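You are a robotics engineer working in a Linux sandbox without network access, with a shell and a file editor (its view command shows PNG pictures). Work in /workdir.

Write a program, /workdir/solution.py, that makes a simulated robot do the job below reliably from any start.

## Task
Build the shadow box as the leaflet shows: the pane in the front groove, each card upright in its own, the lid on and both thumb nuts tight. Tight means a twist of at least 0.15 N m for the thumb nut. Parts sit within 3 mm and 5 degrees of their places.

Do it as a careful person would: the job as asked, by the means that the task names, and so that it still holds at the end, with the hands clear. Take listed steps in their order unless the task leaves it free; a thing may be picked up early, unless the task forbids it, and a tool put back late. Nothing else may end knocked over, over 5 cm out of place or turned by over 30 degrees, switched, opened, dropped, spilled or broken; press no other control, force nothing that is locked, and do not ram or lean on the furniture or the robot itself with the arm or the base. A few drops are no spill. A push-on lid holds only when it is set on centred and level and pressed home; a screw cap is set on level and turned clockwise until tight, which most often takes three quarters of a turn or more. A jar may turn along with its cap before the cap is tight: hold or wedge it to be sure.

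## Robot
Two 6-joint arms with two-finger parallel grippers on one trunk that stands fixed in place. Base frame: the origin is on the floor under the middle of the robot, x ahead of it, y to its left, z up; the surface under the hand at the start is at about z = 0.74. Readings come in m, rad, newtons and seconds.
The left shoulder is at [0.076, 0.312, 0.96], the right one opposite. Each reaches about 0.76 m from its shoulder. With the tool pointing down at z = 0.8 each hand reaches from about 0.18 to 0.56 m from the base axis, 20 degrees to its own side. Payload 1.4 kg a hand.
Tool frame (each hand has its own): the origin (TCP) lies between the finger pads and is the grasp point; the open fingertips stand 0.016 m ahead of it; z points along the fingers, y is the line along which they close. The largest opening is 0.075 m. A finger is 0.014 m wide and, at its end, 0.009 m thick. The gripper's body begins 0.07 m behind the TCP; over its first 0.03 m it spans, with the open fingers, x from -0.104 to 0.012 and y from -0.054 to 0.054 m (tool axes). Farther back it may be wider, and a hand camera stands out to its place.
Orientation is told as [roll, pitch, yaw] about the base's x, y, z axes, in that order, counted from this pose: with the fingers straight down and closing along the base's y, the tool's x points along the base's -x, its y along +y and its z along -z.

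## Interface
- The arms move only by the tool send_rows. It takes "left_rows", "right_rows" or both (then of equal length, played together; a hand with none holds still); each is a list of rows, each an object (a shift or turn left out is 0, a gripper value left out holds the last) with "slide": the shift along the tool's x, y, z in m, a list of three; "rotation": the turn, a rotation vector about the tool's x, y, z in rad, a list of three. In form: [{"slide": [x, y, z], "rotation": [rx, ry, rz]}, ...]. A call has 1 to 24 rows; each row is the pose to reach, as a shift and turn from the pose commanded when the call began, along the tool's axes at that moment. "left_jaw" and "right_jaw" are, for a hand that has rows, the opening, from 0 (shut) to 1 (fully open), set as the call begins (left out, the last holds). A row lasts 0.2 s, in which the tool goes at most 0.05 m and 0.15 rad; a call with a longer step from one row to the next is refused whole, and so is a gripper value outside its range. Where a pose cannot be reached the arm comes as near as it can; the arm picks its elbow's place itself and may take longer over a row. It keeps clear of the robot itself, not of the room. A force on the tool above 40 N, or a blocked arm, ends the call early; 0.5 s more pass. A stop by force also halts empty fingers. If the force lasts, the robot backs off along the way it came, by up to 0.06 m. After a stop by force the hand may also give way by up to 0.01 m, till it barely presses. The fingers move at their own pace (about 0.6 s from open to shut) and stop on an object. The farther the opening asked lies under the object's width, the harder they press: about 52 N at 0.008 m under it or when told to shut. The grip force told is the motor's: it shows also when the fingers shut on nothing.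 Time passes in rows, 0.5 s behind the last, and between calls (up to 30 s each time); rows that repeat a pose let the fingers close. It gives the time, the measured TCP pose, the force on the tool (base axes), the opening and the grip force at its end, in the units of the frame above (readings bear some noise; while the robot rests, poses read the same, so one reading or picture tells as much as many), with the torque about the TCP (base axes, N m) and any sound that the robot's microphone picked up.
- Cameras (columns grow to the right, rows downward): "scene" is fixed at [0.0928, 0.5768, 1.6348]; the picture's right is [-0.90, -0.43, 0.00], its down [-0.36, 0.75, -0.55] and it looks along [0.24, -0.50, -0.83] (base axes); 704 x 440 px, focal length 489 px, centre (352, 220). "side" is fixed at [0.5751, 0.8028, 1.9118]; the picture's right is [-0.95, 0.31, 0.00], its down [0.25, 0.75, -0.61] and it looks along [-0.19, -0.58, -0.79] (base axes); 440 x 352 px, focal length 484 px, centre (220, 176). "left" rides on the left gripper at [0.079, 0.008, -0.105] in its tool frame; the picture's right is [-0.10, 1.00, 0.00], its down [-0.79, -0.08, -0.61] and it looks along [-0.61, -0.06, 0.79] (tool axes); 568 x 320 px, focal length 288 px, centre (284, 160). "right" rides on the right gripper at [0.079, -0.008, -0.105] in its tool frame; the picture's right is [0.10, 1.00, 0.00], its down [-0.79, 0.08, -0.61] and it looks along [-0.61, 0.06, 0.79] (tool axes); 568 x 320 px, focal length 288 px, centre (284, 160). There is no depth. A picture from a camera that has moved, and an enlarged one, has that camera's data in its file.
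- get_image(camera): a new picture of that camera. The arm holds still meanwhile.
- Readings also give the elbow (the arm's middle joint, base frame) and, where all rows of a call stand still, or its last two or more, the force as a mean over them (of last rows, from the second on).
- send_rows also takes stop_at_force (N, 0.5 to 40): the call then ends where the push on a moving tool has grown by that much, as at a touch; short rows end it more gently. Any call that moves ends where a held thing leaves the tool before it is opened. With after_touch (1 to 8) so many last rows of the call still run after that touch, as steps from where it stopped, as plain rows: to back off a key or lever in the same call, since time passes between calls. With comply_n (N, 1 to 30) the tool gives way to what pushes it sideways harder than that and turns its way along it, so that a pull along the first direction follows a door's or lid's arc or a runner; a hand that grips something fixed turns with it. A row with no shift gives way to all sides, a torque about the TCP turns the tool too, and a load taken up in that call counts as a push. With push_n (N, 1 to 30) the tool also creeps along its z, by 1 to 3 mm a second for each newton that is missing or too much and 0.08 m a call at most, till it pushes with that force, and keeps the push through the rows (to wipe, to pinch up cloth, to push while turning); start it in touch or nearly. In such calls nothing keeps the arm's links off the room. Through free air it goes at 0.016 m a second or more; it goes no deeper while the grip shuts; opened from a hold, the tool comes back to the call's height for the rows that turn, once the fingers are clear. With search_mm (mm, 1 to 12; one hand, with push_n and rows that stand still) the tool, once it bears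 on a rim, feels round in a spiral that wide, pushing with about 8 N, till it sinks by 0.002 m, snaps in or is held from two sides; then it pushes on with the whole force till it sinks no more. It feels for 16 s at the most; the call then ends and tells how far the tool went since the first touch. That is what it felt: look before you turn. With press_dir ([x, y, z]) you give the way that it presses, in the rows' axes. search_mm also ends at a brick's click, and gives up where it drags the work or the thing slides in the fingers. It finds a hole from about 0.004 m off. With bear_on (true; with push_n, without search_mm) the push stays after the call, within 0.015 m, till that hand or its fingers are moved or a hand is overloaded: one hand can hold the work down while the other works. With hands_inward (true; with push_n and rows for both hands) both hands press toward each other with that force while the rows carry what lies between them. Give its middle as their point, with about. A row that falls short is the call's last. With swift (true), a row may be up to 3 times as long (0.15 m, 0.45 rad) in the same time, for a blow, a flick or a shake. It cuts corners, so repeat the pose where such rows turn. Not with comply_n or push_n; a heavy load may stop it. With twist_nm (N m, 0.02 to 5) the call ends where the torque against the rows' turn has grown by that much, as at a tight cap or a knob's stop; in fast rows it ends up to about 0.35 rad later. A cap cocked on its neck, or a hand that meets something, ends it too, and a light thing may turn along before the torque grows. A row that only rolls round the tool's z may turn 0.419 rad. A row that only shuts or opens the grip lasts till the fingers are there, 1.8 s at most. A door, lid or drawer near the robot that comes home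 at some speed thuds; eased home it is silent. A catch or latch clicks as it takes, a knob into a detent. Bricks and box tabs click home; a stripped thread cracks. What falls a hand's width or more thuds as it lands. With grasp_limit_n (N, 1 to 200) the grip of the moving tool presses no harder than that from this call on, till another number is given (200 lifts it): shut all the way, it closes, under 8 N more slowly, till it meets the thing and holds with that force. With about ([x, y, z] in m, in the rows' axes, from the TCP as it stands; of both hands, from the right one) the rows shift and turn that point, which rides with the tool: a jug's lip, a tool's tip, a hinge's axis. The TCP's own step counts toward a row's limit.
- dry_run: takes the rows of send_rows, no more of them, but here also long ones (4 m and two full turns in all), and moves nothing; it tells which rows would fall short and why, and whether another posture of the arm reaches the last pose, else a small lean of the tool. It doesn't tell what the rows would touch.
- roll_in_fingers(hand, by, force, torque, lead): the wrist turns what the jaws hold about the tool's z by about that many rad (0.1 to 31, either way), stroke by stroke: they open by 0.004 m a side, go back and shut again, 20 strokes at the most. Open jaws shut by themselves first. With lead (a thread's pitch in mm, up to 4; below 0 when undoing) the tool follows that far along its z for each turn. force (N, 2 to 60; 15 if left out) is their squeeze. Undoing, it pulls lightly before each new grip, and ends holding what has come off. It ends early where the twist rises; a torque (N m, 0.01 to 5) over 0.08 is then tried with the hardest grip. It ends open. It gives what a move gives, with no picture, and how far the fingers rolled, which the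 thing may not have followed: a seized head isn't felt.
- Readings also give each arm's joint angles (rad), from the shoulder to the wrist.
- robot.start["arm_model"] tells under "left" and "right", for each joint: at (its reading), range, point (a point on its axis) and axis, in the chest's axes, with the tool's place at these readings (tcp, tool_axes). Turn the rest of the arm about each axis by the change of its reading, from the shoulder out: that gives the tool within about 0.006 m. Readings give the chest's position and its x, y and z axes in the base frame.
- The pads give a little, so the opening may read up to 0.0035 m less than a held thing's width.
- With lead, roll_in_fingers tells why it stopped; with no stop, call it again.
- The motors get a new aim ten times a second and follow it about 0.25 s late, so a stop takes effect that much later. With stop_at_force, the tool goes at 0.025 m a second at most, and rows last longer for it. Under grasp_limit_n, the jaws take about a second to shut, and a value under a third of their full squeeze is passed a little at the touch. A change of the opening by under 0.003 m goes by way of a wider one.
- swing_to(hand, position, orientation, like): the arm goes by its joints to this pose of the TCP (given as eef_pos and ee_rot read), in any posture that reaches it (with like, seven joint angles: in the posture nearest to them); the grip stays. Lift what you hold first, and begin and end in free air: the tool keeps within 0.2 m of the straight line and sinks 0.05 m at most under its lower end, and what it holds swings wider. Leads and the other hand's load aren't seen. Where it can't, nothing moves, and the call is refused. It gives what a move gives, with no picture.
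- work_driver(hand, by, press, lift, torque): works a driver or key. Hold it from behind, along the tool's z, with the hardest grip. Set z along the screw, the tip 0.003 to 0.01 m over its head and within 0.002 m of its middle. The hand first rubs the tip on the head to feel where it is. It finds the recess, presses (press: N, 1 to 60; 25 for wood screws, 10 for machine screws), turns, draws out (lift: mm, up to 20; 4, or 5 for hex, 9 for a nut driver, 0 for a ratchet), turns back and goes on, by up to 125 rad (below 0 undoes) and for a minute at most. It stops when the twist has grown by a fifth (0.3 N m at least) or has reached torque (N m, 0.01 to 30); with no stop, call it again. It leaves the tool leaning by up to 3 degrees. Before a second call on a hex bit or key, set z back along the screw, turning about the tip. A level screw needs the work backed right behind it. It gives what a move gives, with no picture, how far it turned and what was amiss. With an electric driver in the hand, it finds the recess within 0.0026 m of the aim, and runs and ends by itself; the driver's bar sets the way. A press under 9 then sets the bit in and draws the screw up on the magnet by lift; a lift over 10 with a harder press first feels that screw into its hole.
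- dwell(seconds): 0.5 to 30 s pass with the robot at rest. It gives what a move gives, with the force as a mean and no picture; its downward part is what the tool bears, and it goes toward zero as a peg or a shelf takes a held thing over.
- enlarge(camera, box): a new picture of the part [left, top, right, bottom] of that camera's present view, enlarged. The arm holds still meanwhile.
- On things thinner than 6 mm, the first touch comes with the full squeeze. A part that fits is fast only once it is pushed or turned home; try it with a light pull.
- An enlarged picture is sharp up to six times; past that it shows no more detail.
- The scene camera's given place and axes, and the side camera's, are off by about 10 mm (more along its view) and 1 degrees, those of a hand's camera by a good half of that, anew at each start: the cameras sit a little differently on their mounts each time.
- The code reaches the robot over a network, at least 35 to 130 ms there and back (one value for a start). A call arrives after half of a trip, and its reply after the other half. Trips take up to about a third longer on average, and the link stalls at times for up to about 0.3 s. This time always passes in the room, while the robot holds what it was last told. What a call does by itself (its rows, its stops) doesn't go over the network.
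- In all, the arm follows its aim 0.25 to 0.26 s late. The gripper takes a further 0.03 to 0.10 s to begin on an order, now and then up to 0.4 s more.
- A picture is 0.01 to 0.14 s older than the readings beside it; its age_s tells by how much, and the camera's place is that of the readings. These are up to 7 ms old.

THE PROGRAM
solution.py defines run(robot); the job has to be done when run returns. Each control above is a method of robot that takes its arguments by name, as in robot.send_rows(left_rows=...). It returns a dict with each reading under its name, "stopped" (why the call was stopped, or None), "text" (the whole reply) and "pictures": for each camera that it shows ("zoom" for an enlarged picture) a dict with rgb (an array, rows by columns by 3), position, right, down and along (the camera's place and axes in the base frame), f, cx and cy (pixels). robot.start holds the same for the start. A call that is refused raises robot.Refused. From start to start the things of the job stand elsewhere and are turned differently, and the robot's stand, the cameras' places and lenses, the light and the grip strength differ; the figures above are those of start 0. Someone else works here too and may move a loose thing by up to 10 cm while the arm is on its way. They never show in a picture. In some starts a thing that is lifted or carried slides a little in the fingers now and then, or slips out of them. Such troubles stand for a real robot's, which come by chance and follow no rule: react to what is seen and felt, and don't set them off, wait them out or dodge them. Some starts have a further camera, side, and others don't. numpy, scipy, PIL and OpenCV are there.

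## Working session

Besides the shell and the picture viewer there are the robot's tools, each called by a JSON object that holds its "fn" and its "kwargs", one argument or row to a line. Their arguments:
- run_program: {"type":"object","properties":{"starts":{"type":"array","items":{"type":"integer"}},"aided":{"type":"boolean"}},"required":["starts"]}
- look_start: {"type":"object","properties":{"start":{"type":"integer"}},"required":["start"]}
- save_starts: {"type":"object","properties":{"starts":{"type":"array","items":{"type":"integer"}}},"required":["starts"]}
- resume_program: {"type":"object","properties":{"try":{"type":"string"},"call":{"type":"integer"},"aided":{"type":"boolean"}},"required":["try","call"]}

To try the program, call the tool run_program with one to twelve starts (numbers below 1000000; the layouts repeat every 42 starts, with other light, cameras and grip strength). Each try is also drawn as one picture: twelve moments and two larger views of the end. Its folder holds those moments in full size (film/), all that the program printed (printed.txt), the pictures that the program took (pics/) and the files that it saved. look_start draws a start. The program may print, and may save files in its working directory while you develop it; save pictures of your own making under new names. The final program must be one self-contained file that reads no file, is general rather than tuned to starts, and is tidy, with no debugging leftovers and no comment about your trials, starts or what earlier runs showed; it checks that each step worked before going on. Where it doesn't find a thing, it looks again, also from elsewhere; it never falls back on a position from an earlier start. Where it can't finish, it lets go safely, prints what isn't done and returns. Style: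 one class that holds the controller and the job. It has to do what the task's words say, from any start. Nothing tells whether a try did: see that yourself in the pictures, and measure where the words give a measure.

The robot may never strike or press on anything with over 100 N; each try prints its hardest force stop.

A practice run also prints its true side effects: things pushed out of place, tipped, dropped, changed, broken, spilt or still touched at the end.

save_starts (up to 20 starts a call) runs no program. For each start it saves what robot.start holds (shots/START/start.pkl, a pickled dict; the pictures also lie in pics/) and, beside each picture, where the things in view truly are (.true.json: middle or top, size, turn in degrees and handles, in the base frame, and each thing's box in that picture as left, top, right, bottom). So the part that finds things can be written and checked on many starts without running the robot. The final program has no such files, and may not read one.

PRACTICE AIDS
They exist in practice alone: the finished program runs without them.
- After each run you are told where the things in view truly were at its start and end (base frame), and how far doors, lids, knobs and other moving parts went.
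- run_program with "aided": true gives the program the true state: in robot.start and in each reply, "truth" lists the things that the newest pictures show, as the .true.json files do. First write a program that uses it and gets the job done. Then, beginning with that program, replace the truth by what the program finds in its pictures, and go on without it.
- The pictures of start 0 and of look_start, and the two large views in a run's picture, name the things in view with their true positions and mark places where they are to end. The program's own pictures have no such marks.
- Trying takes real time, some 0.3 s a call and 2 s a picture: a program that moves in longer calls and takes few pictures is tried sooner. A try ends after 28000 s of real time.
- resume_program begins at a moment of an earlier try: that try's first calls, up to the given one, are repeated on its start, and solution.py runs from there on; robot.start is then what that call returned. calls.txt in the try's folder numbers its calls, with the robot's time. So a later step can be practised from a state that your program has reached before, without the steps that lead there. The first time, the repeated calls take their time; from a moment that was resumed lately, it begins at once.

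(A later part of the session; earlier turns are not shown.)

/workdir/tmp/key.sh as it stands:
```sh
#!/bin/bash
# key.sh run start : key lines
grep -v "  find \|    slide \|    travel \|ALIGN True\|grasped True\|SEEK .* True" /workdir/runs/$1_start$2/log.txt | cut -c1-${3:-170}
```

```bash
cd /workdir && cat src/g_motion.py src/h_sight.py
```

```text
# ---------------------------------------------------------------- the controller and the job

EASY, AMPLE = 0.12, 0.25
HOVER = 0.055
LIFT = shift(z=np.array([0, 0.032]))
UPRIGHT = np.array([30 * MM, 30 * MM, 3 * MM, 0.8 * DEG, 0.8 * DEG, 10 * DEG])
BETWEEN_HANDS = np.array([3 * MM] * 3 + [1 * DEG] * 3)
IN_FINGERS = np.array([6 * MM, 0.4 * MM, 6 * MM, 0.7 * DEG, 6 * DEG, 0.7 * DEG])
ON_SEAT = np.array([1.5 * MM, 1.5 * MM, 8 * MM, 1.5 * DEG, 3 * DEG, 1 * DEG])
ANY_WAY = np.array([20 * MM] * 3 + [5 * DEG] * 3)
# Where a hand looks over the table from: ahead, to its own side (m), its lean backward and its turn inward (degrees).
OVERVIEWS = ((0.2, 0.2, 7, 0), (0.36, 0.2, -3, 0), (0.28, 0.3, 0, 70), (0.3, 0.12, 0, -60), (0.2, 0.1, 3, 0))


class Stuck(Exception):
    """A step that cannot be done as things stand."""


class Slipped(Stuck):
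    """A thing has left the fingers."""

    def __init__(self, hand, name):
        super().__init__(f'the {name} slipped out of the {hand} hand')
        self.hand, self.name = hand, name


class ShadowBoxBuilder:
    def __init__(self, robot):
        self.robot = robot
        self.now = robot.start
        self.offsets = {hand: np.zeros(6) for hand in SIDE}
        self.aim = {hand: self.joints(hand) for hand in SIDE}
        self.sag = {hand: np.zeros(6) for hand in SIDE}
        self.gains = {name: white_balance(picture) for name, picture in robot.start['pictures'].items()}
        self.mount = {hand: inverse(self.tool(hand)) @ camera_pose(robot.start['pictures'][hand]) for hand in SIDE}
        self.things, self.homes, self.taken_from, self.done = {}, {}, {}, []
        self.table_edge = self.watched = None
        self.room = [slab((-1, 2), (-2, 2), (0, TABLE)), slab((-0.2, 0.16), (-0.43, 0.43), (0, 0.865)),
                     slab((-0.2, 0.0), (-0.06, 0.06), (0, 2))]
        self.unseen = [slab((0, 2), (-2, 2), (0, 0.89)), slab((0.61, 2), (-2, 2), (0, 1.03)),
                       slab((-1, 2), (-2, -0.44), (0, 2))]

    # ------------------------------------------------------------ where things are

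    def put(self, name, pose, on=None, shape=None):
        """Notes a thing's pose, and the thing or hand that it rides on."""
        shape = shape or (self.things[name].shape if name in self.things else SHAPES[name])
        self.things[name] = SimpleNamespace(shape=shape, on=on, offset=inverse(self.pose(on)) @ pose)

    def pose(self, name):
        if name is None:
            return SAME
        if name in SIDE:
            return self.tool(name)
        return self.pose(self.things[name].on) @ self.things[name].offset

    def family(self, name):
        """A thing and all that rides on it."""
        riders = [rider for other, thing in self.things.items() if thing.on == name for rider in self.family(other)]
        return riders if name in SIDE else [name] + riders

    def free_hands(self):
        return [hand for hand in SIDE if not self.family(hand)]

    def parts(self, name):
        back = inverse(self.pose(name))
        return [(self.things[part].shape, back @ self.pose(part)) for part in self.family(name)]

    def placed(self, without=()):
        return [(thing.shape, self.pose(name)) for name, thing in self.things.items() if name not in without]

    def fixtures(self):
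        """Blocks round the table, the trunk, the wall and the leaflet."""
        blocks = self.room + self.unseen
        if 'leaflet' in self.things:
            board = self.pose('leaflet') @ turn(x=-20 * DEG)
            blocks.append((board, np.array([-0.26, -0.01, 0]), np.array([0.26, 0.2, 0.29])))
        return blocks

    def obstacles(self, without=()):
        """Blocks round the fixtures (the table comes first) and the things, but for those named."""
        return self.fixtures() + blocks_of(self.placed([*without, 'leaflet']))

    # ------------------------------------------------------------ moving

    def joints(self, hand):
        return np.delete(self.now[hand + '_joint angles'], 2) + self.offsets[hand]

    def tool(self, hand):
        return link_poses(hand, self.joints(hand))[2]

    def opening(self, hand):
        return max(self.now[hand + '_grip_width'], 0.0)

    def arm(self, hand):
        return arm_parts(hand, self.joints(hand), self.opening(hand))

    def reach(self, hand, tools):
        """Joint angles for tool poses, and the room that the motors have left there."""
        joints, room = joints_for(hand, tools)
        motors = joints - self.offsets[hand]
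        return joints, np.minimum(room + 0.05, np.minimum(motors - JOINT_LOW, JOINT_HIGH - motors).min(-1))

    def space(self, hand, opening=None, without=(), also=()):
        """A function that tells the clearance of this arm and its load at given joint angles."""
        blocks = self.obstacles([*without, *self.family(hand)]) + list(also)
        blocks += padded(blocks_of(self.arm(OTHER[hand])))
        opening, load = self.opening(hand) if opening is None else opening, self.parts(hand)
        return lambda joints: clearance(arm_balls(hand, joints, opening, load), blocks)

    def play(self, hand, path, opening=None, **options):
        """Commands the arm along motor angles, one row for each. False if it was stopped."""
        motors = np.clip(path, JOINT_LOW + 0.004, JOINT_HIGH - 0.004)
        if opening is not None:
            options[hand + '_jaw'] = float(np.clip(opening / WIDEST, 0, 1))
        for first in range(0, len(motors), 24):
            origin = link_poses(hand, self.aim[hand])[2]
            steps = [step_between(origin, pose) for pose in link_poses(hand, motors[first:first + 24])[2]]
            options[hand + '_rows'] = [{'slide': s[:3].tolist(), 'rotation': s[3:].tolist()} for s in steps]
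            self.now = self.robot.send_rows(**options)
            self.aim[hand] = motors[first:first + 24][-1]
            stopped = self.now['stopped'] or 'out of reach' in self.now['text']
            if stopped or 'push_n' in options:
                self.aim[hand] = self.joints(hand) - self.offsets[hand]
            if self.family(hand) and ('left the tool' in self.now['text'] or self.opening(hand) < 0.7 * MM):
                name = self.family(hand)[0]
                self.put(name, self.pose(name))
                raise Slipped(hand, name)
            if stopped:
                return False
        self.sag[hand] += 0.35 * (self.aim[hand] + self.offsets[hand] - self.joints(hand) - self.sag[hand])
        return True

    def paced(self, hand, path, step):
        """Motor angles that take the soft arm along a dense path in joint space, in rows no longer than the step."""
        path = path - self.offsets[hand] + self.sag[hand]
        path += np.linspace(1, 0, len(path))[:, None] ** 2 * (self.aim[hand] - path[0])
        tools = link_poses(hand, path)[2]
        moves = inverse(tools[:-1]) @ tools[1:]
        lengths = np.maximum(np.linalg.norm(moves[:, :3, 3], axis=1) / step,
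                             Rotation.from_matrix(moves[:, :3, :3]).magnitude() / min(0.125, 5 * step))
        way = np.r_[0, np.cumsum(lengths + 1e-9)]
        marks = np.linspace(0, way[-1], 1 + int(np.ceil(way[-1])))[1:]
        return np.array([np.interp(marks, way, column) for column in path.T]).T

    def slide(self, hand, goal, step=0.015, **options):
        """Moves the tool straight to the goal."""
        path = joints_for(hand, along(self.tool(hand), goal, np.linspace(0, 1, 30)))[0]
        return self.play(hand, self.paced(hand, path, step), **options)

    def settle(self, hand, goal, within=1.5 * MM):
        """Corrects the aim till the soft arm rests at the goal."""
        for _ in range(4):
            distance, angle = gap(self.tool(hand), goal)
            if distance < within and angle < 7 * within:
                break
            if not self.slide(hand, goal):
                return False
        return True

    def route(self, hand, joints, opening=None, wanted=0.03):
        """A dense way through joint space to these angles, and whether it is free."""
        space = self.space(hand, max(opening or 0, self.opening(hand)))
        corners = find_route(self.joints(hand), joints, space, wanted)
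        path = np.vstack([joint_line(a, b, 0.004) for a, b in zip(corners, corners[1:])])
        room = space(path)
        return path, room.min() > min(room[0], room[-1], 0.012) - 0.003

    def travel(self, hand, goal, opening=None, step=0.035):
        """Takes the arm through free space to the tool pose. Where it is stopped, it backs off and gives a wider berth."""
        joints, room = self.reach(hand, goal)
        for wanted in (0.03, 0.055, 0.08) if room > -0.05 else ():
            path = self.route(hand, joints, opening, wanted)[0]
            if self.play(hand, self.paced(hand, path, step), opening) or gap(self.tool(hand), goal)[0] < 0.02:
                return True
            back = path[joint_way(path, self.joints(hand)).argmin()::-1][:15]
            if len(back) < 4 or not self.play(hand, self.paced(hand, back, 0.015)):
                self.rise(hand, 0.03)
        return False

    def raised(self, hand, tool, height):
        """The tool pose lifted straight up, as far toward that height as the arm reaches."""
        goals = shift(z=np.linspace(0, height, 25)) @ tool
        room = self.reach(hand, goals)[1]
        return goals[np.flatnonzero(room >= min(0.06, room[0]))[-1]]

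    def rise(self, hand, height, **options):
        return self.slide(hand, self.raised(hand, self.tool(hand), height), **options)

    def feel_down(self, hand):
        """Bears down on a rim and feels round till what is held sinks in."""
        self.play(hand, [self.aim[hand]] * 6, push_n=8, search_mm=4, press_dir=(-self.tool(hand)[2, :3]).tolist())

    def set_jaws(self, hand, opening, **options):
        self.play(hand, [self.aim[hand]] * 3, opening, **options)

    def keep_out(self, hand, postures):
        """Blocks round the arm and its load at these joint angles."""
        parts = [part for joints in postures for part in arm_parts(hand, joints, 0.04)]
        parts += [(shape, tool @ offset) for tool in link_poses(hand, postures)[2] for shape, offset in self.parts(hand)]
        return padded([(pose, shape.low, shape.high) for shape, pose in parts])

    def park(self, hand, keep_out=()):
        """Draws the arm back to its own side, as clear of these blocks as can be."""
        postures = PARKS + self.offsets[hand]
        free = np.minimum(self.space(hand, WIDEST, also=keep_out)(postures), 0.05)
        room = np.minimum(self.reach(hand, link_poses(hand, postures)[2])[1], 0.1)
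        best = np.argmax(free + 0.3 * room - 0.02 * joint_way(postures, self.joints(hand)))
        self.travel(hand, link_poses(hand, postures[best])[2], None if self.family(hand) else WIDEST)

    def make_way(self, hand, tools):
        """Parks the other arm if it is near the way that this one has to take through these tool poses."""
        other, stops = OTHER[hand], np.vstack([self.joints(hand), joints_for(hand, np.array(tools))[0]])
        keep_out = self.keep_out(hand, np.vstack([joint_line(a, b, 0.07)[1:] for a, b in zip(stops, stops[1:])]))
        if clearance(arm_balls(other, self.joints(other), WIDEST), keep_out) < 0.025:
            self.park(other, keep_out)

    # ------------------------------------------------------------ seeing

    def look(self, hand, around=None):
        """A view from the hand's camera, enlarged to just show the points, if any are given."""
        pose, lens = self.tool(hand) @ self.mount[hand], self.robot.start['pictures'][hand]
        size, scale = np.array(lens['rgb'].shape[1::-1]), 1.0
        if around is not None:
            whole = SimpleNamespace(pose=pose, f=lens['f'], centre=np.array([lens['cx'], lens['cy']]))
            pixels = np.clip(project(whole, around), 0, size)
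            scale = max(((np.ptp(pixels, axis=0) + 24) / size).max(), 0.2)
        if scale > 0.85:
            reply = self.robot.get_image(camera=hand)
        else:
            corner = np.clip((pixels.min(0) + pixels.max(0) - size * scale) / 2, 0, size * (1 - scale))
            reply = self.robot.enlarge(camera=hand, box=np.r_[corner, corner + size * scale].tolist())
        view = make_view(*reply['pictures'].values(), pose, self.gains[hand])
        view.hand, view.motors, view.opening = hand, self.joints(hand) - self.offsets[hand], self.opening(hand)
        view.arms = [self.arm(hand)[2]] + self.arm(hand)[-2:] + self.arm(OTHER[hand])
        view.blockers = view.arms
        return view

    def corners(self, *names):
        return np.vstack([apply(self.pose(name), np.vstack(self.things[name].shape.solids)) for name in names])

    def find(self, name, views, guesses, sigma=UPRIGHT, tries=3, parts=None):
        """The best fit of a thing and its riders to the views, begun at the likeliest of the guesses."""
        parts = parts or self.parts(name)
        parts = [part for part in parts if part[0].opaque] or parts
        for view in views:
            view.blockers = view.arms + [(TRUNK, SAME)] + self.placed(self.family(name))
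        starts = likely_poses(views, parts, guesses, tries) if len(guesses) > tries and parts[0][0].opaque else guesses
        if not len(starts):
            return fit([], parts, guesses[0], sigma)
        pixel = np.median([np.linalg.norm(starts[0][:3, 3] - view.pose[:3, 3]) / view.f for view in views])
        first = np.clip((20 if sigma is ANY_WAY else 8) * MM / pixel, 6, 24)
        reaches = (*np.geomspace(first, 4, 3 + (first > 12)).round(), 3, 2)
        return best_of(fit(views, parts, start, sigma, reaches, level(start) if sigma is UPRIGHT else start)
                       for start in starts)

    def viewpoints(self, hand, target, also=(), wanted=0.04):
        """Free and reachable poses from which the hand's camera sees the point just past the fingers."""
        low, high = (0, 12 * DEG, 0.24, -90 * DEG, -22 * DEG), (360 * DEG, 68 * DEG, 0.54, 90 * DEG, 22 * DEG)
        bearing, slant, distance, roll, pan = np.random.default_rng(0).uniform(low, high, (40000, 5)).T
        sight = turn(z=bearing + np.pi / 2) @ turn(x=np.pi - slant)
        cameras = shift(*target) @ sight @ shift(z=-distance) @ turn(z=roll) @ turn(x=-14 * DEG, y=pan)
        tools = cameras @ inverse(self.mount[hand])
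        joints, room = self.reach(hand, tools)
        good = np.flatnonzero((room > 0.1) & (tools[:, 2, 2] < -0.4) & (joints[:, 1] > -1.0))
        free = self.space(hand, WIDEST, also=also)(joints[good])
        good = good[free >= min(wanted, np.sort(free)[-30:].min(initial=wanted).clip(0.02))][:1200]
        odd = np.square(pan / (22 * DEG)) + 3 * np.maximum(tools[:, 2, 2] + 0.7, 0) + np.maximum(abs(joints[:, 0] - 0.3) - 1, 0)
        return SimpleNamespace(tools=tools[good], joints=joints[good], sight=sight[good, :3, 2],
                               distance=distance[good], odd=odd[good])

    def look_from(self, hand, tool, around=None):
        self.travel(hand, tool, None if self.family(hand) else WIDEST)
        self.play(hand, [self.aim[hand]])
        return self.look(hand, around)

    def overview(self, hand, place):
        x, y, lean, inward = place
        return self.look_from(hand, standing(x, -y * SIDE[hand], inward * DEG * SIDE[hand], 1.0) @ DOWN @ turn(y=lean * DEG))

    def table_poses(self, step=8 * MM, turns=np.arange(0, 360, 10) * DEG):
        return standing(*grid(np.arange(0.14, 0.66, step), np.arange(-0.54, 0.38, step), turns).T)

    def poses_near(self, pose, radius, step, turns):
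        x, y, yaw = grid(*[np.arange(-radius, radius + step / 2, step)] * 2, turns).T
        return shift(x, y) @ pose @ turn(z=yaw)

    # ------------------------------------------------------------ calibration and survey

    def calibrate_mount(self, hand, views):
        """Finds how the camera sits on the hand from where it shows the open fingers."""
        own = [SimpleNamespace(**{**vars(view), 'pose': self.mount[hand], 'blockers': [(ARM[2][1], SAME)]})
               for view in views if view.hand == hand]
        parts = fingers(own[0].opening)
        start = likely_poses(own, parts, shift(*grid(*[np.arange(-15, 16, 2) * MM] * 3).T), 1)[0]
        found = fit(own, parts, start, [10 * MM] * 3 + [0.15 * DEG] * 3, (14, 9, 6, 4, 4), SAME)
        if found.share < 0.3:
            raise Stuck(f'the {hand} camera does not show the fingers')
        self.mount[hand] = inverse(found.pose) @ self.mount[hand]

    def aim_views(self, views):
        """Gives views the camera poses that follow from the calibration."""
        for view in views:
            joints = view.motors + self.offsets[view.hand]
            view.pose = link_poses(view.hand, joints)[2] @ self.mount[view.hand]
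            view.arms = view.arms[3:]
            own = arm_parts(view.hand, joints, view.opening)
            view.arms = [own[2]] + own[-2:] + view.arms

    def calibrate_joints(self, views, radius):
        """Finds each joint's offset, and the box, such that all views agree on where the box stands."""
        box, corners = self.pose('box'), grid((-0.089, 0.089), (-0.056, 0.056), (0, BOX_TOP * MM))
        guesses = self.poses_near(box, radius, radius / 8, np.arange(-8, 9, 4) * DEG)
        fits = [(view, best_of([self.find('box', [view], guesses, ANY_WAY, 2), self.find('box', [view], [box], ANY_WAY)]))
                for view in views]
        seen = [(view, project(view, apply(found.pose, corners))) for view, found in fits
                if found.share > 0.42 and found.count > 60]
        prior = np.r_[np.tile([0.8, 0.6, 0.6, 1.6, 1.5, 2.5], 2) * DEG, np.tile([0.6 * MM] * 3 + [0.25 * DEG] * 3, 2)]

        def unpack(x):
            offsets, mounts = (x[:24] * prior).reshape(2, 2, 6)
            return (dict(zip(SIDE, offsets)), {hand: self.mount[hand] @ step_pose(m) for hand, m in zip(SIDE, mounts)},
                    box @ standing(x[24] * MM, x[25] * MM, x[26] * DEG, 0))

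        def misses(x):
            offsets, mounts, pose = unpack(x)
            errors = []
            for view, pixels in seen:
                camera = link_poses(view.hand, view.motors + offsets[view.hand])[2] @ mounts[view.hand]
                errors.append(project(SimpleNamespace(pose=camera, f=view.f, centre=view.centre),
                                      apply(pose, corners)) - pixels)
            return np.reshape(errors, (-1, 16))

        x, weights = np.zeros(27), np.ones(len(seen))
        for scale in (8, 4, 2, 1.5):
            x = least_squares(lambda y: np.r_[(misses(y) * weights[:, None]).ravel(), y[:24], y[24:] / 50], x).x
            errors = np.sqrt(np.mean(misses(x) ** 2, axis=1))
            weights = 1 / (1 + (errors / scale) ** 2)
        self.offsets, self.mount, box = unpack(x)
        self.put('box', box)
        self.aim_views(views)
        return [view for (view, _), error in zip(seen, errors) if error < 2]

    def find_box(self, views):
        """A first idea of where the box stands, before the arms are calibrated."""
        parts = [(SHAPES['box'], SAME), (SHAPES['studs'], SAME)]
        best = (0, None)
        for guess in likely_poses(views, parts[:1], self.table_poses(12 * MM, np.arange(0, 360, 15) * DEG), 6):
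            near = self.poses_near(guess, 0.04, 8 * MM, np.arange(-10, 11, 5) * DEG)
            fits = [self.find('box', [view], near, ANY_WAY, 1, parts) for view in views]
            found = max(fits, key=lambda f: f.count * f.share ** 2)
            if found.share > 0.45:
                best = max(best, (sum(f.count * f.share ** 2 for f in fits), found.pose), key=lambda pair: pair[0])
        if best[1] is not None:
            self.put('box', level(best[1]))
            self.put('studs', self.pose('box'), 'box')

    def calibrate(self):
        """Looks at the box from many postures of each arm. Gives the views."""
        views = [self.overview(hand, OVERVIEWS[0]) for hand in SIDE]
        for place in OVERVIEWS[1:]:
            views += [self.overview(hand, place) for hand in SIDE]
            for hand in SIDE:
                self.calibrate_mount(hand, views)
            self.aim_views(views)
            self.find_box(views)
            if 'box' in self.things:
                break
        else:
            raise Stuck('the box was not found')
        for _ in range(3):
            for hand in SIDE:
                self.park(OTHER[hand])
                options = self.viewpoints(hand, apply(self.pose('box'), [0, 0, 0.07]))
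                plain = np.argsort(options.odd + 10 * np.maximum(options.distance - 0.46, 0))[:250]
                features = np.c_[options.joints * [1, 1, 1, 1, 1.5, 0.6], options.sight][plain]
                for index in sorted(plain[spread_out(features, 6)[1:]], key=lambda k: options.joints[k, 5]):
                    views.append(self.look_from(hand, options.tools[index]))
            self.calibrate_joints(views, 0.048)
            agreeing = [view.hand for view in self.calibrate_joints(views, 0.008)]
            if min(agreeing.count(hand) for hand in SIDE) >= 4:
                return views
        raise Stuck('the arms could not be calibrated on the box')

    def mat_edge(self, views, strips):
        """The index of the last of these rows of points that lies on the mat."""
        mat, seen = np.zeros(len(strips)), np.full(len(strips), 3.0)
        for view in views:
            pixels = project(view, strips)
            sight = in_frame(view, pixels) * (1 - sample(covered(view, view.arms + self.placed()), pixels))
            mat += (likeness(MAT, sample(view.image, pixels)) * sight).sum(1)
            seen += sight.sum(1)
        return np.argmax(np.cumsum(mat / seen - 0.25))

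    def find_room(self, views):
        """Finds the table's near edge, the wall beyond the mat's right edge, and the leaflet."""
        xs, ys = np.arange(0.28, 0.05, -0.01), np.arange(-0.38, -0.8, -0.01)
        across = grid(xs, np.arange(-0.35, 0.25, 0.02), (TABLE,)).reshape(len(xs), -1, 3)
        lengthwise = grid(np.arange(0.25, 0.56, 0.02), ys, (TABLE,)).reshape(-1, len(ys), 3).swapaxes(0, 1)
        self.table_edge = xs[self.mat_edge(views, across)]
        self.unseen = [slab((-1, 2), (-2, min(ys[self.mat_edge(views, lengthwise)] - 0.01, -0.435)), (0, 2))]
        guesses = grid(np.arange(0.54, 0.8, 0.008), np.arange(-0.35, 0.3, 0.015), np.arange(-105, -74, 3) * DEG)
        for view in views:
            view.blockers = view.arms + self.placed()
        leaflet = likely_poses(views, [(SHAPES['leaflet'], SAME)], standing(*guesses.T), 1)
        if leaflet:
            self.put('leaflet', leaflet[0])
        else:
            self.unseen.append(slab((0.68, 2), (-2, 2), (0, 1.03)))

    def seek(self, name, views):
        """Seeks a thing on the table, clear of the others: round its last place if it had one, else everywhere."""
        step, new = (4 if name in NUTS else 8) * MM, name not in self.things
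        if new:
            shape, sheets = SHAPES[name.split()[-1]], HOLDERS.get(name, ())
            parts = [(shape, SAME)] + [(SHAPES[sheet], slot) for sheet, slot in zip(sheets, IN_SLOTS)]
            guesses = self.table_poses(step, np.arange(0, TURNS.get(name, 360), 9) * DEG)
        else:
            parts, turns = self.parts(name), np.arange(-63, 64, 9) * (name not in NUTS)
            guesses = self.poses_near(level(self.pose(name)), 0.136, step, np.unique(turns) * DEG)
        taken, middle = blocks_of(self.placed(self.family(name))), np.array([[0, 0, 0.003, 0.013]])
        found = self.find(name, views, guesses[clearance(moved_balls(guesses, middle), taken) > 0], parts=parts)
        alone = best_of(self.find(name, [view], [found.pose], BETWEEN_HANDS, parts=parts) for view in views)
        if not trusted(alone) or colour_score(views, parts, found.pose[None])[0] < 0.2:
            return False
        if new or gap(found.pose, self.pose(name))[0] > 0.025:
            self.homes[name] = level(found.pose)
        self.put(name, found.pose, shape=parts[0][0])
        for sheet, slot in zip(HOLDERS.get(name, ()) * new, IN_SLOTS):
            self.put(sheet, found.pose @ slot, name)
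        return True

    def refind(self, name, views):
        """The best fit of a thing that stands on the table, near where it is thought to be."""
        found = self.find(name, views, [self.pose(name)])
        if found.share < 0.45:
            near = self.poses_near(self.pose(name), 40 * MM, 4 * MM, np.arange(-9, 10, 3) * DEG * (name not in NUTS))
            moved = self.find(name, views, near, tries=2)
            if moved.count > 1.3 * found.count + 5:
                return moved
        return found

    def locate(self, name, views):
        """Corrects the pose of a thing that stands on the table. False if the views do not show it."""
        found = self.refind(name, views)
        if trusted(found):
            self.put(name, found.pose)
        return trusted(found) or self.seek(name, views)

    def hunt(self, name):
        """Looks for a thing that has left its place, from one overview after another."""
        views = []
        for place in OVERVIEWS:
            views += [self.overview(hand, place) for hand in self.free_hands()]
            if self.seek(name, views):
                return
        raise Stuck(f'the {name} was not found again')

    def survey(self):
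        """Calibrates the arms and finds everything."""
        views, missing = self.calibrate(), [*HOLDERS, 'lid', *NUTS]
        fresh = views[:4]
        for place in (*OVERVIEWS[2:], None):
            missing = [name for name in missing if not self.seek(name, views if name in NUTS else fresh)]
            if not missing:
                return self.find_room(views)
            if place:
                views += [self.overview(hand, place) for hand in SIDE]
                fresh += views[-2:]
        raise Stuck('not found: ' + ', '.join(missing))
```

```bash
cd /workdir && cat src/i_plan.py tmp/debug.py tmp/off.py
```

```text
    # ------------------------------------------------------------ planning

    def ease(self, hand, poses, moves, grips):
        """For each pose of a thing and each grip, the least room that the arm has, and leaves the other, in these moves."""
        tools = [(poses @ move)[..., None, :, :] @ grips for move in moves]
        wrist = tools[-1][..., :2, :] @ inverse(WRIST_TO_TCP)[:, 3]
        apart = np.linalg.norm(wrist - shoulder(OTHER[hand])[:2, 3], axis=-1)
        return np.min([np.clip(2.5 * (apart - 0.27), 0.04, AMPLE), *(self.reach(hand, tool)[1] for tool in tools)], axis=0)

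    def pick_merits(self, hand, name):
        """How well each grip suits for taking the thing when its turn has come, the box aside."""
        kind, pose = KINDS[name], self.pose(name)
        tools, trunk = pose @ kind.grips, self.room[1:2]
        balls = arm_balls(hand, joints_for(hand, tools)[0], kind.opening)
        things = blocks_of(self.placed(['leaflet', *self.family('box'), *STEPS[:STEPS.index(name) + 1]]))
        merits = np.min([self.ease(hand, pose, LIFT, kind.grips), 20 * clearance(balls, things),
                         10 * clearance(balls, self.fixtures()[2:]) - 0.04, 6 * clearance(balls, trunk) + 0.03], axis=0)
        eyes = (shift(z=HOVER) @ tools @ self.mount[hand])[:, :3, 3]
        return merits + 0.05 * in_sight(eyes, pose[None, :3, 3], trunk)

    def merits(self, hand, name, boxes, picks):
        """For each pose of the box, seat and grip: how well the hand can bring the thing to that seat."""
        kind, usable = KINDS[name], np.flatnonzero(picks > 0.02)
        balls = arm_balls(hand, joints_for(hand, self.pose(name) @ kind.grips[usable])[0], kind.opening)
        in_box = moved_balls(inverse(boxes), balls.reshape(-1, 4)).reshape(len(boxes), *balls.shape)
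        taking = np.minimum(picks[usable], 20 * clearance(in_box, [BOX_BLOCK]) + 0.05)
        seats = boxes[:, None] @ kind.seats
        if name in NUTS:
            by_tilt = self.ease(hand, seats, kind.moves, kind.grips[:len(NUT_TILTS)])
            placing = np.minimum(by_tilt, by_tilt[..., :1])[..., usable % len(NUT_TILTS)]
        else:
            placing = self.ease(hand, seats, kind.moves, kind.grips[usable])
        merits = np.full((len(boxes), len(kind.seats), len(picks)), -1.0, np.float32)
        merits[..., usable] = np.minimum(placing, taking[:, None]) - kind.awkward[usable]
        return merits

    def options(self, name):
        """For each hand, seat and grip: how well the thing can be brought to its place as things stand."""
        return np.array([self.merits(hand, name, self.pose('box')[None], self.pick_merits(hand, name))[0] for hand in SIDE])

    def choose(self, name, failures):
        """The best hand and grip for a thing, and the seats open to it. A nut leaves the other one a stud that suits."""
        table, seats = self.options(name), KINDS[name].seats
        if name in NUTS:
            ends = seats[:, 0, 3] > 0
            if name == NUTS[0]:
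                second = self.options(NUTS[1])
                end = max((False, True), key=lambda e: min(table[:, ends == e].max(), second[:, ends != e].max() + 0.02))
            else:
                end = self.things[NUTS[0]].offset[0, 3] < 0
            table, seats = table[:, ends == end], seats[ends == end]
        if table.max() < -0.05:
            raise Stuck(f'the {name} or its place is out of reach')
        for hand, grip in failures:
            table[list(SIDE).index(hand), :, [gap(grip, other)[1] < 0.1 for other in KINDS[name].grips]] -= 0.08
        hand, _, grip = np.unravel_index(table.argmax(), table.shape)
        return list(SIDE)[hand], KINDS[name].grips[grip], seats

    def box_merits(self, boxes):
        """How well all that is still to be done can be done with the box at these poses."""
        tasks = {}
        for name in STEPS[len(self.done):]:
            picks = {hand: self.pick_merits(hand, name) for hand in SIDE}
            short = max(EASY + 0.05 - max(map(np.max, picks.values())), 0)
            best = np.max([self.merits(hand, name, boxes, picks[hand] + short).max(2) for hand in SIDE], axis=0)
            tasks[name] = best.reshape(len(boxes), 2, -1).max(2)
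        nuts = [tasks.pop(name) for name in NUTS if name in tasks]
        merits = [task.max(1) for task in tasks.values()] + [np.minimum(nuts[0], nuts[-1][:, ::-1]).max(1)]
        return 0.8 * np.min(merits, axis=0) + 0.2 * np.mean(merits, axis=0)

    def holder_merits(self, name, poses):
        """How well the farthest sheet can be lifted from the holder at these poses."""
        sheet = [sheet for sheet in HOLDERS[name] if self.things[sheet].on == name][-1]
        kind, places = KINDS[sheet], poses @ self.things[sheet].offset
        return np.max([(self.ease(hand, places, LIFT, kind.grips) - kind.awkward).max(1) for hand in SIDE], axis=0) + 0.05

    def plan_shove(self, name, targets, merits_of):
        """The hand, grip and target with which sliding a thing over the table gains the most; None if it gains nothing."""
        kind, start, blocks = KINDS[name], level(self.pose(name)), self.obstacles(self.family(name))[1:]
        points = np.vstack([apply(offset, shape.points) for shape, offset in self.parts(name)])
        outline = np.c_[points[spread_out(points * [1, 1, 0.2], 150)], np.zeros(150)]
        margin = min(12 * MM, clearance(moved_balls(start, outline), blocks) - 2 * MM)
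        there = moved_balls(targets, outline)
        targets = targets[(clearance(there, blocks) > margin) & (there[..., 0].min(1) > self.table_edge - 0.01)]
        effort = np.linalg.norm(targets[:, :3, 3] - start[:3, 3], axis=1) + 0.06 * abs(wrap(yaw_of(targets) - yaw_of(start)))
        gains = merits_of(targets) - merits_of(start[None]) - 0.15 * effort
        for index in np.argsort(-gains)[:(gains > 0.01).sum()]:
            way = along(start, targets[index], np.linspace(0, 1, 12))
            if clearance(moved_balls(way, outline), blocks).min() < margin:
                continue
            options = []
            for hand in self.free_hands():
                merits = np.minimum(self.ease(hand, way, LIFT[:1], kind.grips).min(0),
                                    self.ease(hand, start, LIFT, kind.grips)) - kind.awkward
                for grip in np.argsort(-merits)[:min((merits > 0.03).sum(), 6)]:
                    joints = joints_for(hand, way @ kind.grips[grip])[0]
                    if abs(np.diff(joints, axis=0)).max() < 0.5 and clearance(arm_balls(hand, joints, kind.opening), blocks).min() > 0.01:
                        options.append((merits[grip], hand, grip))
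            if options:
                _, hand, grip = max(options)
                return hand, kind.grips[grip], targets[index]
        return None

    def plan_box(self):
        if not self.done and self.box_merits(self.pose('box')[None])[0] < EASY:
            places = grid(np.arange(0.26, 0.47, 0.02), np.arange(-0.18, 0.11, 0.02), np.arange(0, 360, 15) * DEG)
            return self.plan_shove('box', standing(*places.T), self.box_merits)
        return None

    def plan_holder(self, name):
        if self.family(name)[1:] and self.holder_merits(name, self.pose(name)[None])[0] < (0.03 if self.done else EASY):
            targets = self.poses_near(self.homes[name], 0.044, 5.5 * MM, np.linspace(-25, 25, 11) * DEG)
            targets = targets[np.linalg.norm(targets[:, :3, 3] - self.homes[name][:3, 3], axis=1) < 44.5 * MM]
            return self.plan_shove(name, targets, lambda poses: self.holder_merits(name, poses))
        return None


# ================= development harness =================
import pickle, time, traceback, os
np.set_printoptions(precision=4, suppress=True, linewidth=170)
TRUE = {'box': 'box frame', 'pane': 'front pane', 'lid': 'frame lid', 'leaflet': 'shadow box leaflet', 'holder': 'card holder', 'nut': 'thumb nut'}
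def fmt(a, k=1, d=1): return '[' + ' '.join(f'{x * k:.{d}f}' for x in np.ravel(a)) + ']'
def fstep(a, b):
    s = step_between(a, b); return fmt(s[:3], 1e3) + fmt(s[3:], 1 / DEG)
class Tap:
    def __init__(s, robot):
        s.r, s.start, s.Refused, s.n, s.truth, s.t, s.calls = robot, robot.start, robot.Refused, 0, [], 0, []
    def __getattr__(s, name):
        def call(**kw):
            r = getattr(s.r, name)(**kw); s.n += 1; s.t = r.get('t', s.t)
            if r.get('pictures'): s.truth = r.get('truth', [])
            s.calls.append((s.n, name, {k: (len(v) if k.endswith('rows') else v) for k, v in kw.items()}, {k: v for k, v in r.items() if k != 'pictures'}))
            if r.get('stopped') or name not in ('send_rows', 'get_image', 'enlarge') or any(w in r['text'] for w in ('out of reach', 'sound', 'heard')) or 'search_mm' in kw:
                log('  !', name, '|', ' '.join(l for l in r['text'].split('\n') if not l.startswith(('left_', 'right_', 't:', 'chest', 'truth')) and 'joints allow' not in l)[:330])
            return r
        return call
LOG = []
def log(*a):
    LOG.append(f'{TAP.n:3d} {TAP.t:5.0f}s ' + ' '.join(str(x) for x in a))
class Debug(ShadowBoxBuilder):
    shots = 0
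    def true_of(self, name):
        key = TRUE.get(name.split()[-1], name + ' card'); shape = self.things[name].shape
        mid = apply(self.pose(name), (shape.low + shape.high) / 2)
        c = [t for t in TAP.truth if t['name'] == key]
        if not c: return ''
        t = min(c, key=lambda t: np.linalg.norm(mid - t['centre']))
        return f"err {fmt(mid - t['centre'] + ([0, 0, .0095] if name == 'box' else np.zeros(3)), 1e3)} {wrap(yaw_of(self.pose(name)) / DEG - t['yaw'], 180):.1f} tilt {t.get('tilt')}"
    def look(self, hand, around=None):
        v = super().look(hand, around); v.n = TAP.n
        return v
    def find(self, name, views, guesses, *a, **kw):
        t = time.process_time(); f = super().find(name, views, guesses, *a, **kw)
        if len(views) <= 2 and not self.unseen[2:3] or len(views) > 2:
            log('  find', name, [v.n for v in views] if len(views) < 4 else len(views), f'share {f.share:.2f} n {f.count:.0f}', fstep(self.pose(name), f.pose) if name in self.things or name in SIDE else '', f'{time.process_time() - t:.1f}s')
            parts = kw.get('parts') or self.parts(name)
            for v in views if len(views) <= 2 else (): self.draw(v, [(s, f.pose @ o) for s, o in parts], name)
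        return f
    def draw(self, v, items, tag):
        im = cv2.resize(np.clip(v.image, 0, 255).astype(np.uint8)[:, :, ::-1], None, fx=1.5, fy=1.5, interpolation=cv2.INTER_CUBIC)
        for shape, pose in items:
            e = visible_edges(v, shape, pose, v.blockers + items, False, 900)
            for p, o in zip(e.pixels, e.border): cv2.circle(im, tuple(int(round(x * 16)) for x in ((p + .5) * 1.5 - .5)), 12, (0, 255, 0) if o else (255, 0, 255), -1, cv2.LINE_AA, 4)
        cv2.imwrite(f'f{v.n:03d}_{tag.replace(" ", "")}.jpg', im)
    def calibrate_joints(self, views, radius):
        r = super().calibrate_joints(views, radius); log('cal', len(r), 'of', len(views), *[fmt(self.offsets[h], 1 / DEG) for h in SIDE]); return r
    def slide(self, hand, goal, *a, **kw):
        t0 = self.tool(hand); r = super().slide(hand, goal, *a, **kw)
        if VERBOSE: log('    slide', hand[0], fmt(goal[:3, 3] - t0[:3, 3], 1e3), 'left', fstep(self.tool(hand), goal), 'F', fmt(self.now[hand + '_ft_force']), f'w {self.opening(hand) * 1e3:.1f}')
        return r
    def travel(self, hand, goal, *a, **kw):
        r = super().travel(hand, goal, *a, **kw)
        if len(self.unseen) < 3: log('    travel' if r else 'TRAVEL FAILED', hand[0], fmt(goal[:3, 3], 1, 3), 'left', fmt(goal[:3, 3] - self.tool(hand)[:3, 3], 1e3), f'room {self.reach(hand, goal)[1]:.2f} free {self.space(hand)(self.joints(hand)) * 1e3:.0f} w {self.opening(hand) * 1e3:.1f}')
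        return r
    def grasp(self, hand, name, grip):
        log('GRASP', name, hand, fmt(grip[:3, 3], 1e3, 0), f'tilt {np.degrees(np.arcsin(grip[2, 0])):.0f}'); r = super().grasp(hand, name, grip); log('  grasped', r, f'w {self.opening(hand) * 1e3:.1f}'); return r
    def shove(self, name, plan):
        log('SHOVE', name, fstep(level(self.pose(name)), plan[2])); super().shove(name, plan); log('  shoved, off', fstep(plan[2], self.pose(name)), self.true_of(name))
    def align(self, hand, name):
        r = super().align(hand, name); k = KINDS[name]
        seat = min(k.seats, key=lambda s: sum(gap(self.pose('box') @ s, self.pose(name)) * np.array([1, .05])))
        tb = [t for t in TAP.truth if t['name'] == 'box frame']; tn = [t for t in TAP.truth if t['name'] == TRUE.get(name.split()[-1], name + ' card')]; tr = ''
        if tb and tn:
            tn = min(tn, key=lambda t: np.linalg.norm(t['centre'] - self.pose(name)[:3, 3])); B = standing(*tb[0]['centre'][:2], tb[0]['yaw'] * DEG) @ seat
            sh = self.things[name].shape; mid = (sh.low + sh.high) / 2
            tr = 'mid believed ' + fmt(apply(inverse(self.pose('box') @ seat) @ self.pose(name), mid) - mid, 1e3) + ' true ' + fmt(apply(inverse(B), tn['centre']) - mid, 1e3) + f" tilt {tn['tilt']}"
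        log('  ALIGN', r, fstep(self.pose('box') @ seat, self.pose(name)), tr); return r
    def inspect(self, hand, name, seat, heights):
        r = super().inspect(hand, name, seat, heights); log('  INSPECT', name, r and fmt([r.aside, r.low, r.high], 1e3), self.truth_in_box(name, seat)); return r
    def truth_in_box(self, name, seat):
        tb = [t for t in TAP.truth if t['name'] == 'box frame']; tn = [t for t in TAP.truth if t['name'] == TRUE.get(name.split()[-1], name + ' card')]
        if not (tb and tn): return ''
        tn = min(tn, key=lambda t: np.linalg.norm(t['centre'] - self.pose(name)[:3, 3])); B = standing(*tb[0]['centre'][:2], tb[0]['yaw'] * DEG) @ seat
        sh = self.things[name].shape; mid = (sh.low + sh.high) / 2
        return 'true ' + fmt(apply(inverse(B), tn['centre']) - mid, 1e3) + f" yaw {tn['yaw']} tilt {tn['tilt']} box {tb[0]['centre'][:2]} {tb[0]['yaw']}"
    def roll(self, hand, seat, end, *a, **kw):
        r = super().roll(hand, seat, end, *a, **kw)
        if kw: log(f'  roll {r[0]:.2f} {r[1]} w {self.opening(hand) * 1e3:.1f} F', fmt(self.now[hand + '_ft_force']), 'T', fmt(self.now[hand + '_wrist_torque'], 1, 2))
        return r
    def tighten(self, hand, seat, start):
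        name = STEPS[len(self.done)]; t = self.truth_in_box(name, seat); t0 = self.tool(hand); r = super().tighten(hand, seat, start); log('  TIGHTEN', r, fstep(t0, self.tool(hand)), t); return r
    def regrip(self, hand, name, seat, angle):
        super().regrip(hand, name, seat, angle); log('  regrip', fstep(self.round_stud(seat, angle), self.tool(hand)), f'w {self.opening(hand) * 1e3:.1f}', self.truth_in_box(name, seat)); self.save('g'); LOG.pop()
    def stroke_range(self, hand, seat):
        r = super().stroke_range(hand, seat); log('  RANGE', hand, fmt(r, 1, 2)); return r
    def hunt(self, name): log('HUNT', name); super().hunt(name)
    def seek(self, name, views):
        r = super().seek(name, views); log('  SEEK', name, r); return r
    def fetch(self, name): self.save('before ' + name); return super().fetch(name)
    def play(self, hand, *a, **kw):
        held = self.family(hand)
        try: return super().play(hand, *a, **kw)
        except Slipped:
            log('SLIPPED', held); self.save('slipped'); TAP.get_image(camera='scene'); log([t for t in TAP.truth if held[0].split()[-1] in t['name']]); raise
    def save(self, tag):
        d = {k: v for k, v in vars(self).items() if k not in ('robot', 'things', 'now', 'replay', 'room')}
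        d['things'] = {n: ([k for k, s in SHAPES.items() if s is t.shape][0], t.on, t.offset) for n, t in self.things.items()}
        STATES[TAP.n] = pickle.loads(pickle.dumps(d)); log('== ', tag, f'real {time.time() - T0:.0f}s cpu {time.process_time():.0f}s')
    def restore(self, d):
        d = dict(d); d.pop('room', None); self.things = {n: SimpleNamespace(shape=SHAPES[k], on=on, offset=o) for n, (k, on, o) in d.pop('things').items()}; vars(self).update(d)
    def survey(self):
        if self.things: return
        super().survey(); TAP.get_image(camera='scene')
        for n in self.things:
            if self.things[n].on is None: log(n, fmt(self.pose(n)[:3, 3], 1, 3), f'{yaw_of(self.pose(n)) / DEG:.0f}', self.true_of(n), self.family(n)[1:])
        log('wall', self.unseen[0][2][1]); self.save('survey')
STATES = {}; VERBOSE = True; RESUME = None
def run(robot):
    global TAP, T0
    TAP = Tap(robot); T0 = time.time()
    if RESUME:
        folder, call = RESUME; TAP.start = pickle.load(open(f'/workdir/runs/{folder}/start.pkl', 'rb'))
        states, calls = pickle.load(open(f'/workdir/runs/{folder}/dump.pkl', 'rb'))[:2]
        TAP.calls = [c for c in calls if c[0] <= call]; TAP.n = call; STATES.update({k: v for k, v in states.items() if k <= call})
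    pickle.dump(dict(TAP.start), open('start.pkl', 'wb'))
    try:
        b = Debug(TAP)
        if RESUME: b.restore(states[max(k for k in states if k <= call)]); b.now = [c[3] for c in TAP.calls if 'left_joint angles' in c[3]][-1]
        main(b)
    except Exception:
        log(traceback.format_exc()); print(traceback.format_exc()[-600:])
    log(f'end real {time.time() - T0:.0f}s cpu {time.process_time():.0f}s')
    open('log.txt', 'w').write('\n'.join(LOG) + '\n'); pickle.dump((STATES, TAP.calls), open('dump.pkl', 'wb'))
"""offline: rebuild builder + views from a run folder"""
import sys, glob, json, pickle, os, time
import numpy as np, cv2
from PIL import Image
src = ''.join(open(f).read() for f in sorted(glob.glob('/workdir/src/*.py'))) + open('/workdir/tmp/debug.py').read()
open('/workdir/tmp/_built.py', 'w').write(src)
exec(compile(src, '/workdir/tmp/_built.py', 'exec'))
def loadpic(path):
    d = json.load(open(path[:-4] + '.json')); d['rgb'] = np.array(Image.open(path).convert('RGB')); return d
class Replay:
    Refused = Exception
    def __init__(s, run):
        s.run = run
        s.states, s.calls = pickle.load(open(run + '/dump.pkl', 'rb'))[:2]
        n = int(run.split('start')[-1])
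        pics = sorted(glob.glob(run + '/pics/*.png'))
        s.pics = [p for p in pics if not os.path.basename(p).startswith('000_')]
        if os.path.exists(run + '/start.pkl'): s.start = pickle.load(open(run + '/start.pkl', 'rb'))
        else: s.start = pickle.load(open(f'/workdir/shots/{n}/start.pkl', 'rb'))
        s.shots = [c for c in s.calls if c[1] in ('get_image', 'enlarge')]
        s.pic_of = {c[0]: p for c, p in zip(s.shots[::-1], s.pics[::-1])}
        s.at = None
    def get_image(s, **kw):
        c = s.at; return {**c[3], 'pictures': {'x': loadpic(s.pic_of[c[0]])}}
    enlarge = get_image
def builder(run):
    global TAP, T0
    r = Replay(run); TAP = Tap(r); T0 = time.time(); b = Debug(TAP); b.replay = r
    return b
def view_at(b, n):
    r = b.replay; c = [c for c in r.shots if c[0] == n][0]; r.at = c; b.now = ([r.start] + [x[3] for x in r.calls if x[0] < n and 'left_joint angles' in x[3]])[-1]; TAP.n = n - 1
    return b.look(c[2]['camera'])
def all_views(b, upto=10 ** 9):
    return [view_at(b, c[0]) for c in b.replay.shots if c[2]['camera'] in SIDE and c[0] <= upto]
def overlay(v, items, k=1.5):
    im = cv2.resize(np.clip(v.image, 0, 255).astype(np.uint8)[:, :, ::-1], None, fx=k, fy=k, interpolation=cv2.INTER_CUBIC)
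    for shape, pose in items:
        e = visible_edges(v, shape, pose, v.arms + items, False, 900)
        for p, o in zip(e.pixels, e.border): cv2.circle(im, tuple(int(round(x * 16)) for x in ((p + .5) * k - .5)), 12, (0, 255, 0) if o else (255, 0, 255), -1, cv2.LINE_AA, 4)
    return im
def sheet(ims, cols, path='/workdir/tmp/a.png'):
    h, w = ims[0].shape[:2]; ims = [cv2.resize(i, (w, h)) for i in ims]
    ims = ims + [np.zeros_like(ims[0])] * (-len(ims) % cols)
    cv2.imwrite(path, np.vstack([np.hstack(ims[i:i + cols]) for i in range(0, len(ims), cols)]))
def flush():
    print('\n'.join(LOG)); LOG.clear()
def calibrated(s, run=None):
    b = builder(run or f'/workdir/runs/009_start{s}'); views = all_views(b)[:12]
    b.restore(pickle.load(open(f'/workdir/tmp/cal{s}.pkl', 'rb'))); b.aim_views(views)
    TAP.truth = [t for c in b.replay.shots for t in c[3].get('truth', [])]
    return b, views
```

```bash
cd /workdir && tmp/key.sh 024 84 200 | tail -60
```

```text
 44    63s cal 12 of 14 [-0.5 -0.3 0.3 -1.3 -1.6 5.0] [-1.4 -0.1 0.3 0.3 -0.8 -0.1]
 44    63s cal 14 of 14 [-0.4 -0.1 0.1 -1.3 -1.6 5.1] [-1.4 0.0 0.3 0.4 -0.7 -0.4]
 45    63s box [0.476 0.009 0.740] 127 err [2.3 -6.5 2.0] -1.0 tilt 0 ['studs']
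 45    63s village holder [0.479 0.215 0.740] -87 err [1.8 -5.9 -0.2] -0.3 tilt 0 ['village', 'snow', 'mountain', 'backing']
 45    63s pane holder [0.434 -0.236 0.738] -92 err [-0.9 -8.1 -1.7] -0.9 tilt 0 ['pane', 'fir', 'hill', 'sky']
 45    63s lid [0.287 0.179 0.744] 84 err [-1.0 -4.7 3.6] -0.5 tilt 0 []
 45    63s first nut [0.337 -0.094 0.741] -0 err [-0.1 -5.8 1.2] 84.6 tilt 0 []
 45    63s second nut [0.303 -0.286 0.740] -1 err [-1.8 -5.1 0.4] 2.5 tilt 0 []
 45    63s leaflet [0.612 0.010 0.740] -87  []
 45    63s wall -0.45000000000000007
 45    63s ==  survey real 383s cpu 69s
 45    63s ==  before backing real 383s cpu 69s
 45    63s SHOVE box [31.1 22.1 0.0][0.0 0.0 -37.0]
 46   102s GRASP box right [-0 53 110] tilt -0
 62   126s   shoved, off [2.0 5.0 2.2][0.5 -0.5 -0.6] err [4.5 -5.5 4.2] -0.6 tilt 0
 62   126s GRASP backing left [-8 0 100] tilt -30
 91   180s   INSPECT backing [0.6 0.0 0.2] true [-1.0 -1.0 0.0] yaw -90.0 tilt 0 box [0.431, 0.027] 90.0
 91   180s ==  before sky real 570s cpu 98s
 91   180s GRASP sky right [8 -0 100] tilt -30
121   230s   INSPECT sky [0.7 -0.0 0.1] true [0.0 -1.0 0.0] yaw -90.0 tilt 0 box [0.431, 0.027] 90.0
121   230s ==  before mountain real 686s cpu 113s
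121   230s GRASP mountain left [-8 0 100] tilt -30
152   283s   INSPECT mountain [0.4 -0.0 -0.0] true [1.0 0.0 0.0] yaw -90.0 tilt 0 box [0.431, 0.027] 90.0
152   283s ==  before hill real 803s cpu 129s
152   283s GRASP hill right [8 -0 100] tilt -30
182   334s   INSPECT hill [0.6 -0.1 -0.0] true [1.0 0.0 0.0] yaw -90.0 tilt 0 box [0.431, 0.027] 90.0
182   334s ==  before village real 900s cpu 144s
182   334s GRASP village left [-8 0 100] tilt -30
212   388s   INSPECT village [0.5 -0.1 0.0] true [1.0 0.0 0.0] yaw -90.0 tilt 0 box [0.431, 0.027] 90.0
212   388s ==  before fir real 1022s cpu 163s
212   388s GRASP fir right [11 -0 98] tilt -42
242   442s   INSPECT fir [0.7 -0.6 -0.3] true [0.0 -1.0 0.0] yaw -90.0 tilt 0 box [0.431, 0.027] 90.0
242   442s ==  before snow real 1140s cpu 181s
242   442s GRASP snow left [-11 0 98] tilt -42
271   496s   INSPECT snow [0.5 -0.0 0.1] true [1.0 -1.0 0.0] yaw -90.0 tilt 0 box [0.431, 0.027] 90.0
271   496s ==  before pane real 1254s cpu 200s
271   496s GRASP pane right [11 -0 98] tilt -42
274   507s   SEEK pane holder False
274   507s HUNT pane holder
307   567s   INSPECT pane [0.7 -0.5 -0.3] true [-1.0 0.0 0.0] yaw -90.0 tilt 0 box [0.431, 0.027] 90.0
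307   567s ==  before lid real 1405s cpu 225s
307   567s GRASP lid left [0 3 26] tilt -10
337   622s   INSPECT lid [1.8 -1.0 1.2] true [0.0 1.0 0.0] yaw -90.0 tilt 0 box [0.431, 0.027] 90.0
337   622s ==  before first nut real 1525s cpu 246s
337   622s GRASP first nut left [-0 0 20] tilt -0
368   701s   ! send_rows | the left tool went since the first touch: [0.0005, 0.0006, -0.0032] head pan, tilt: [0.077, 1.058]
370   701s   ALIGN False [1.1 -4.2 0.2][20.2 3.9 0.6] mid believed [1.5 -6.5 -0.3] true [0.0 0.0 6.0] tilt 0
377   717s   ALIGN False [-3.6 11.7 32.1][3.5 0.7 -0.1] mid believed [-3.5 11.3 32.1] true [-3.6 11.8 27.0] tilt 10
379   724s   SEEK box False
379   724s HUNT box
382   735s   SEEK box False
385   742s   SEEK box False
388   753s   SEEK box False
391   769s   SEEK box False
394   785s   SEEK box False
406   831s DONE ['backing', 'sky', 'mountain', 'hill', 'village', 'fir', 'snow', 'pane', 'lid']
406   831s end real 2032s cpu 350s
```

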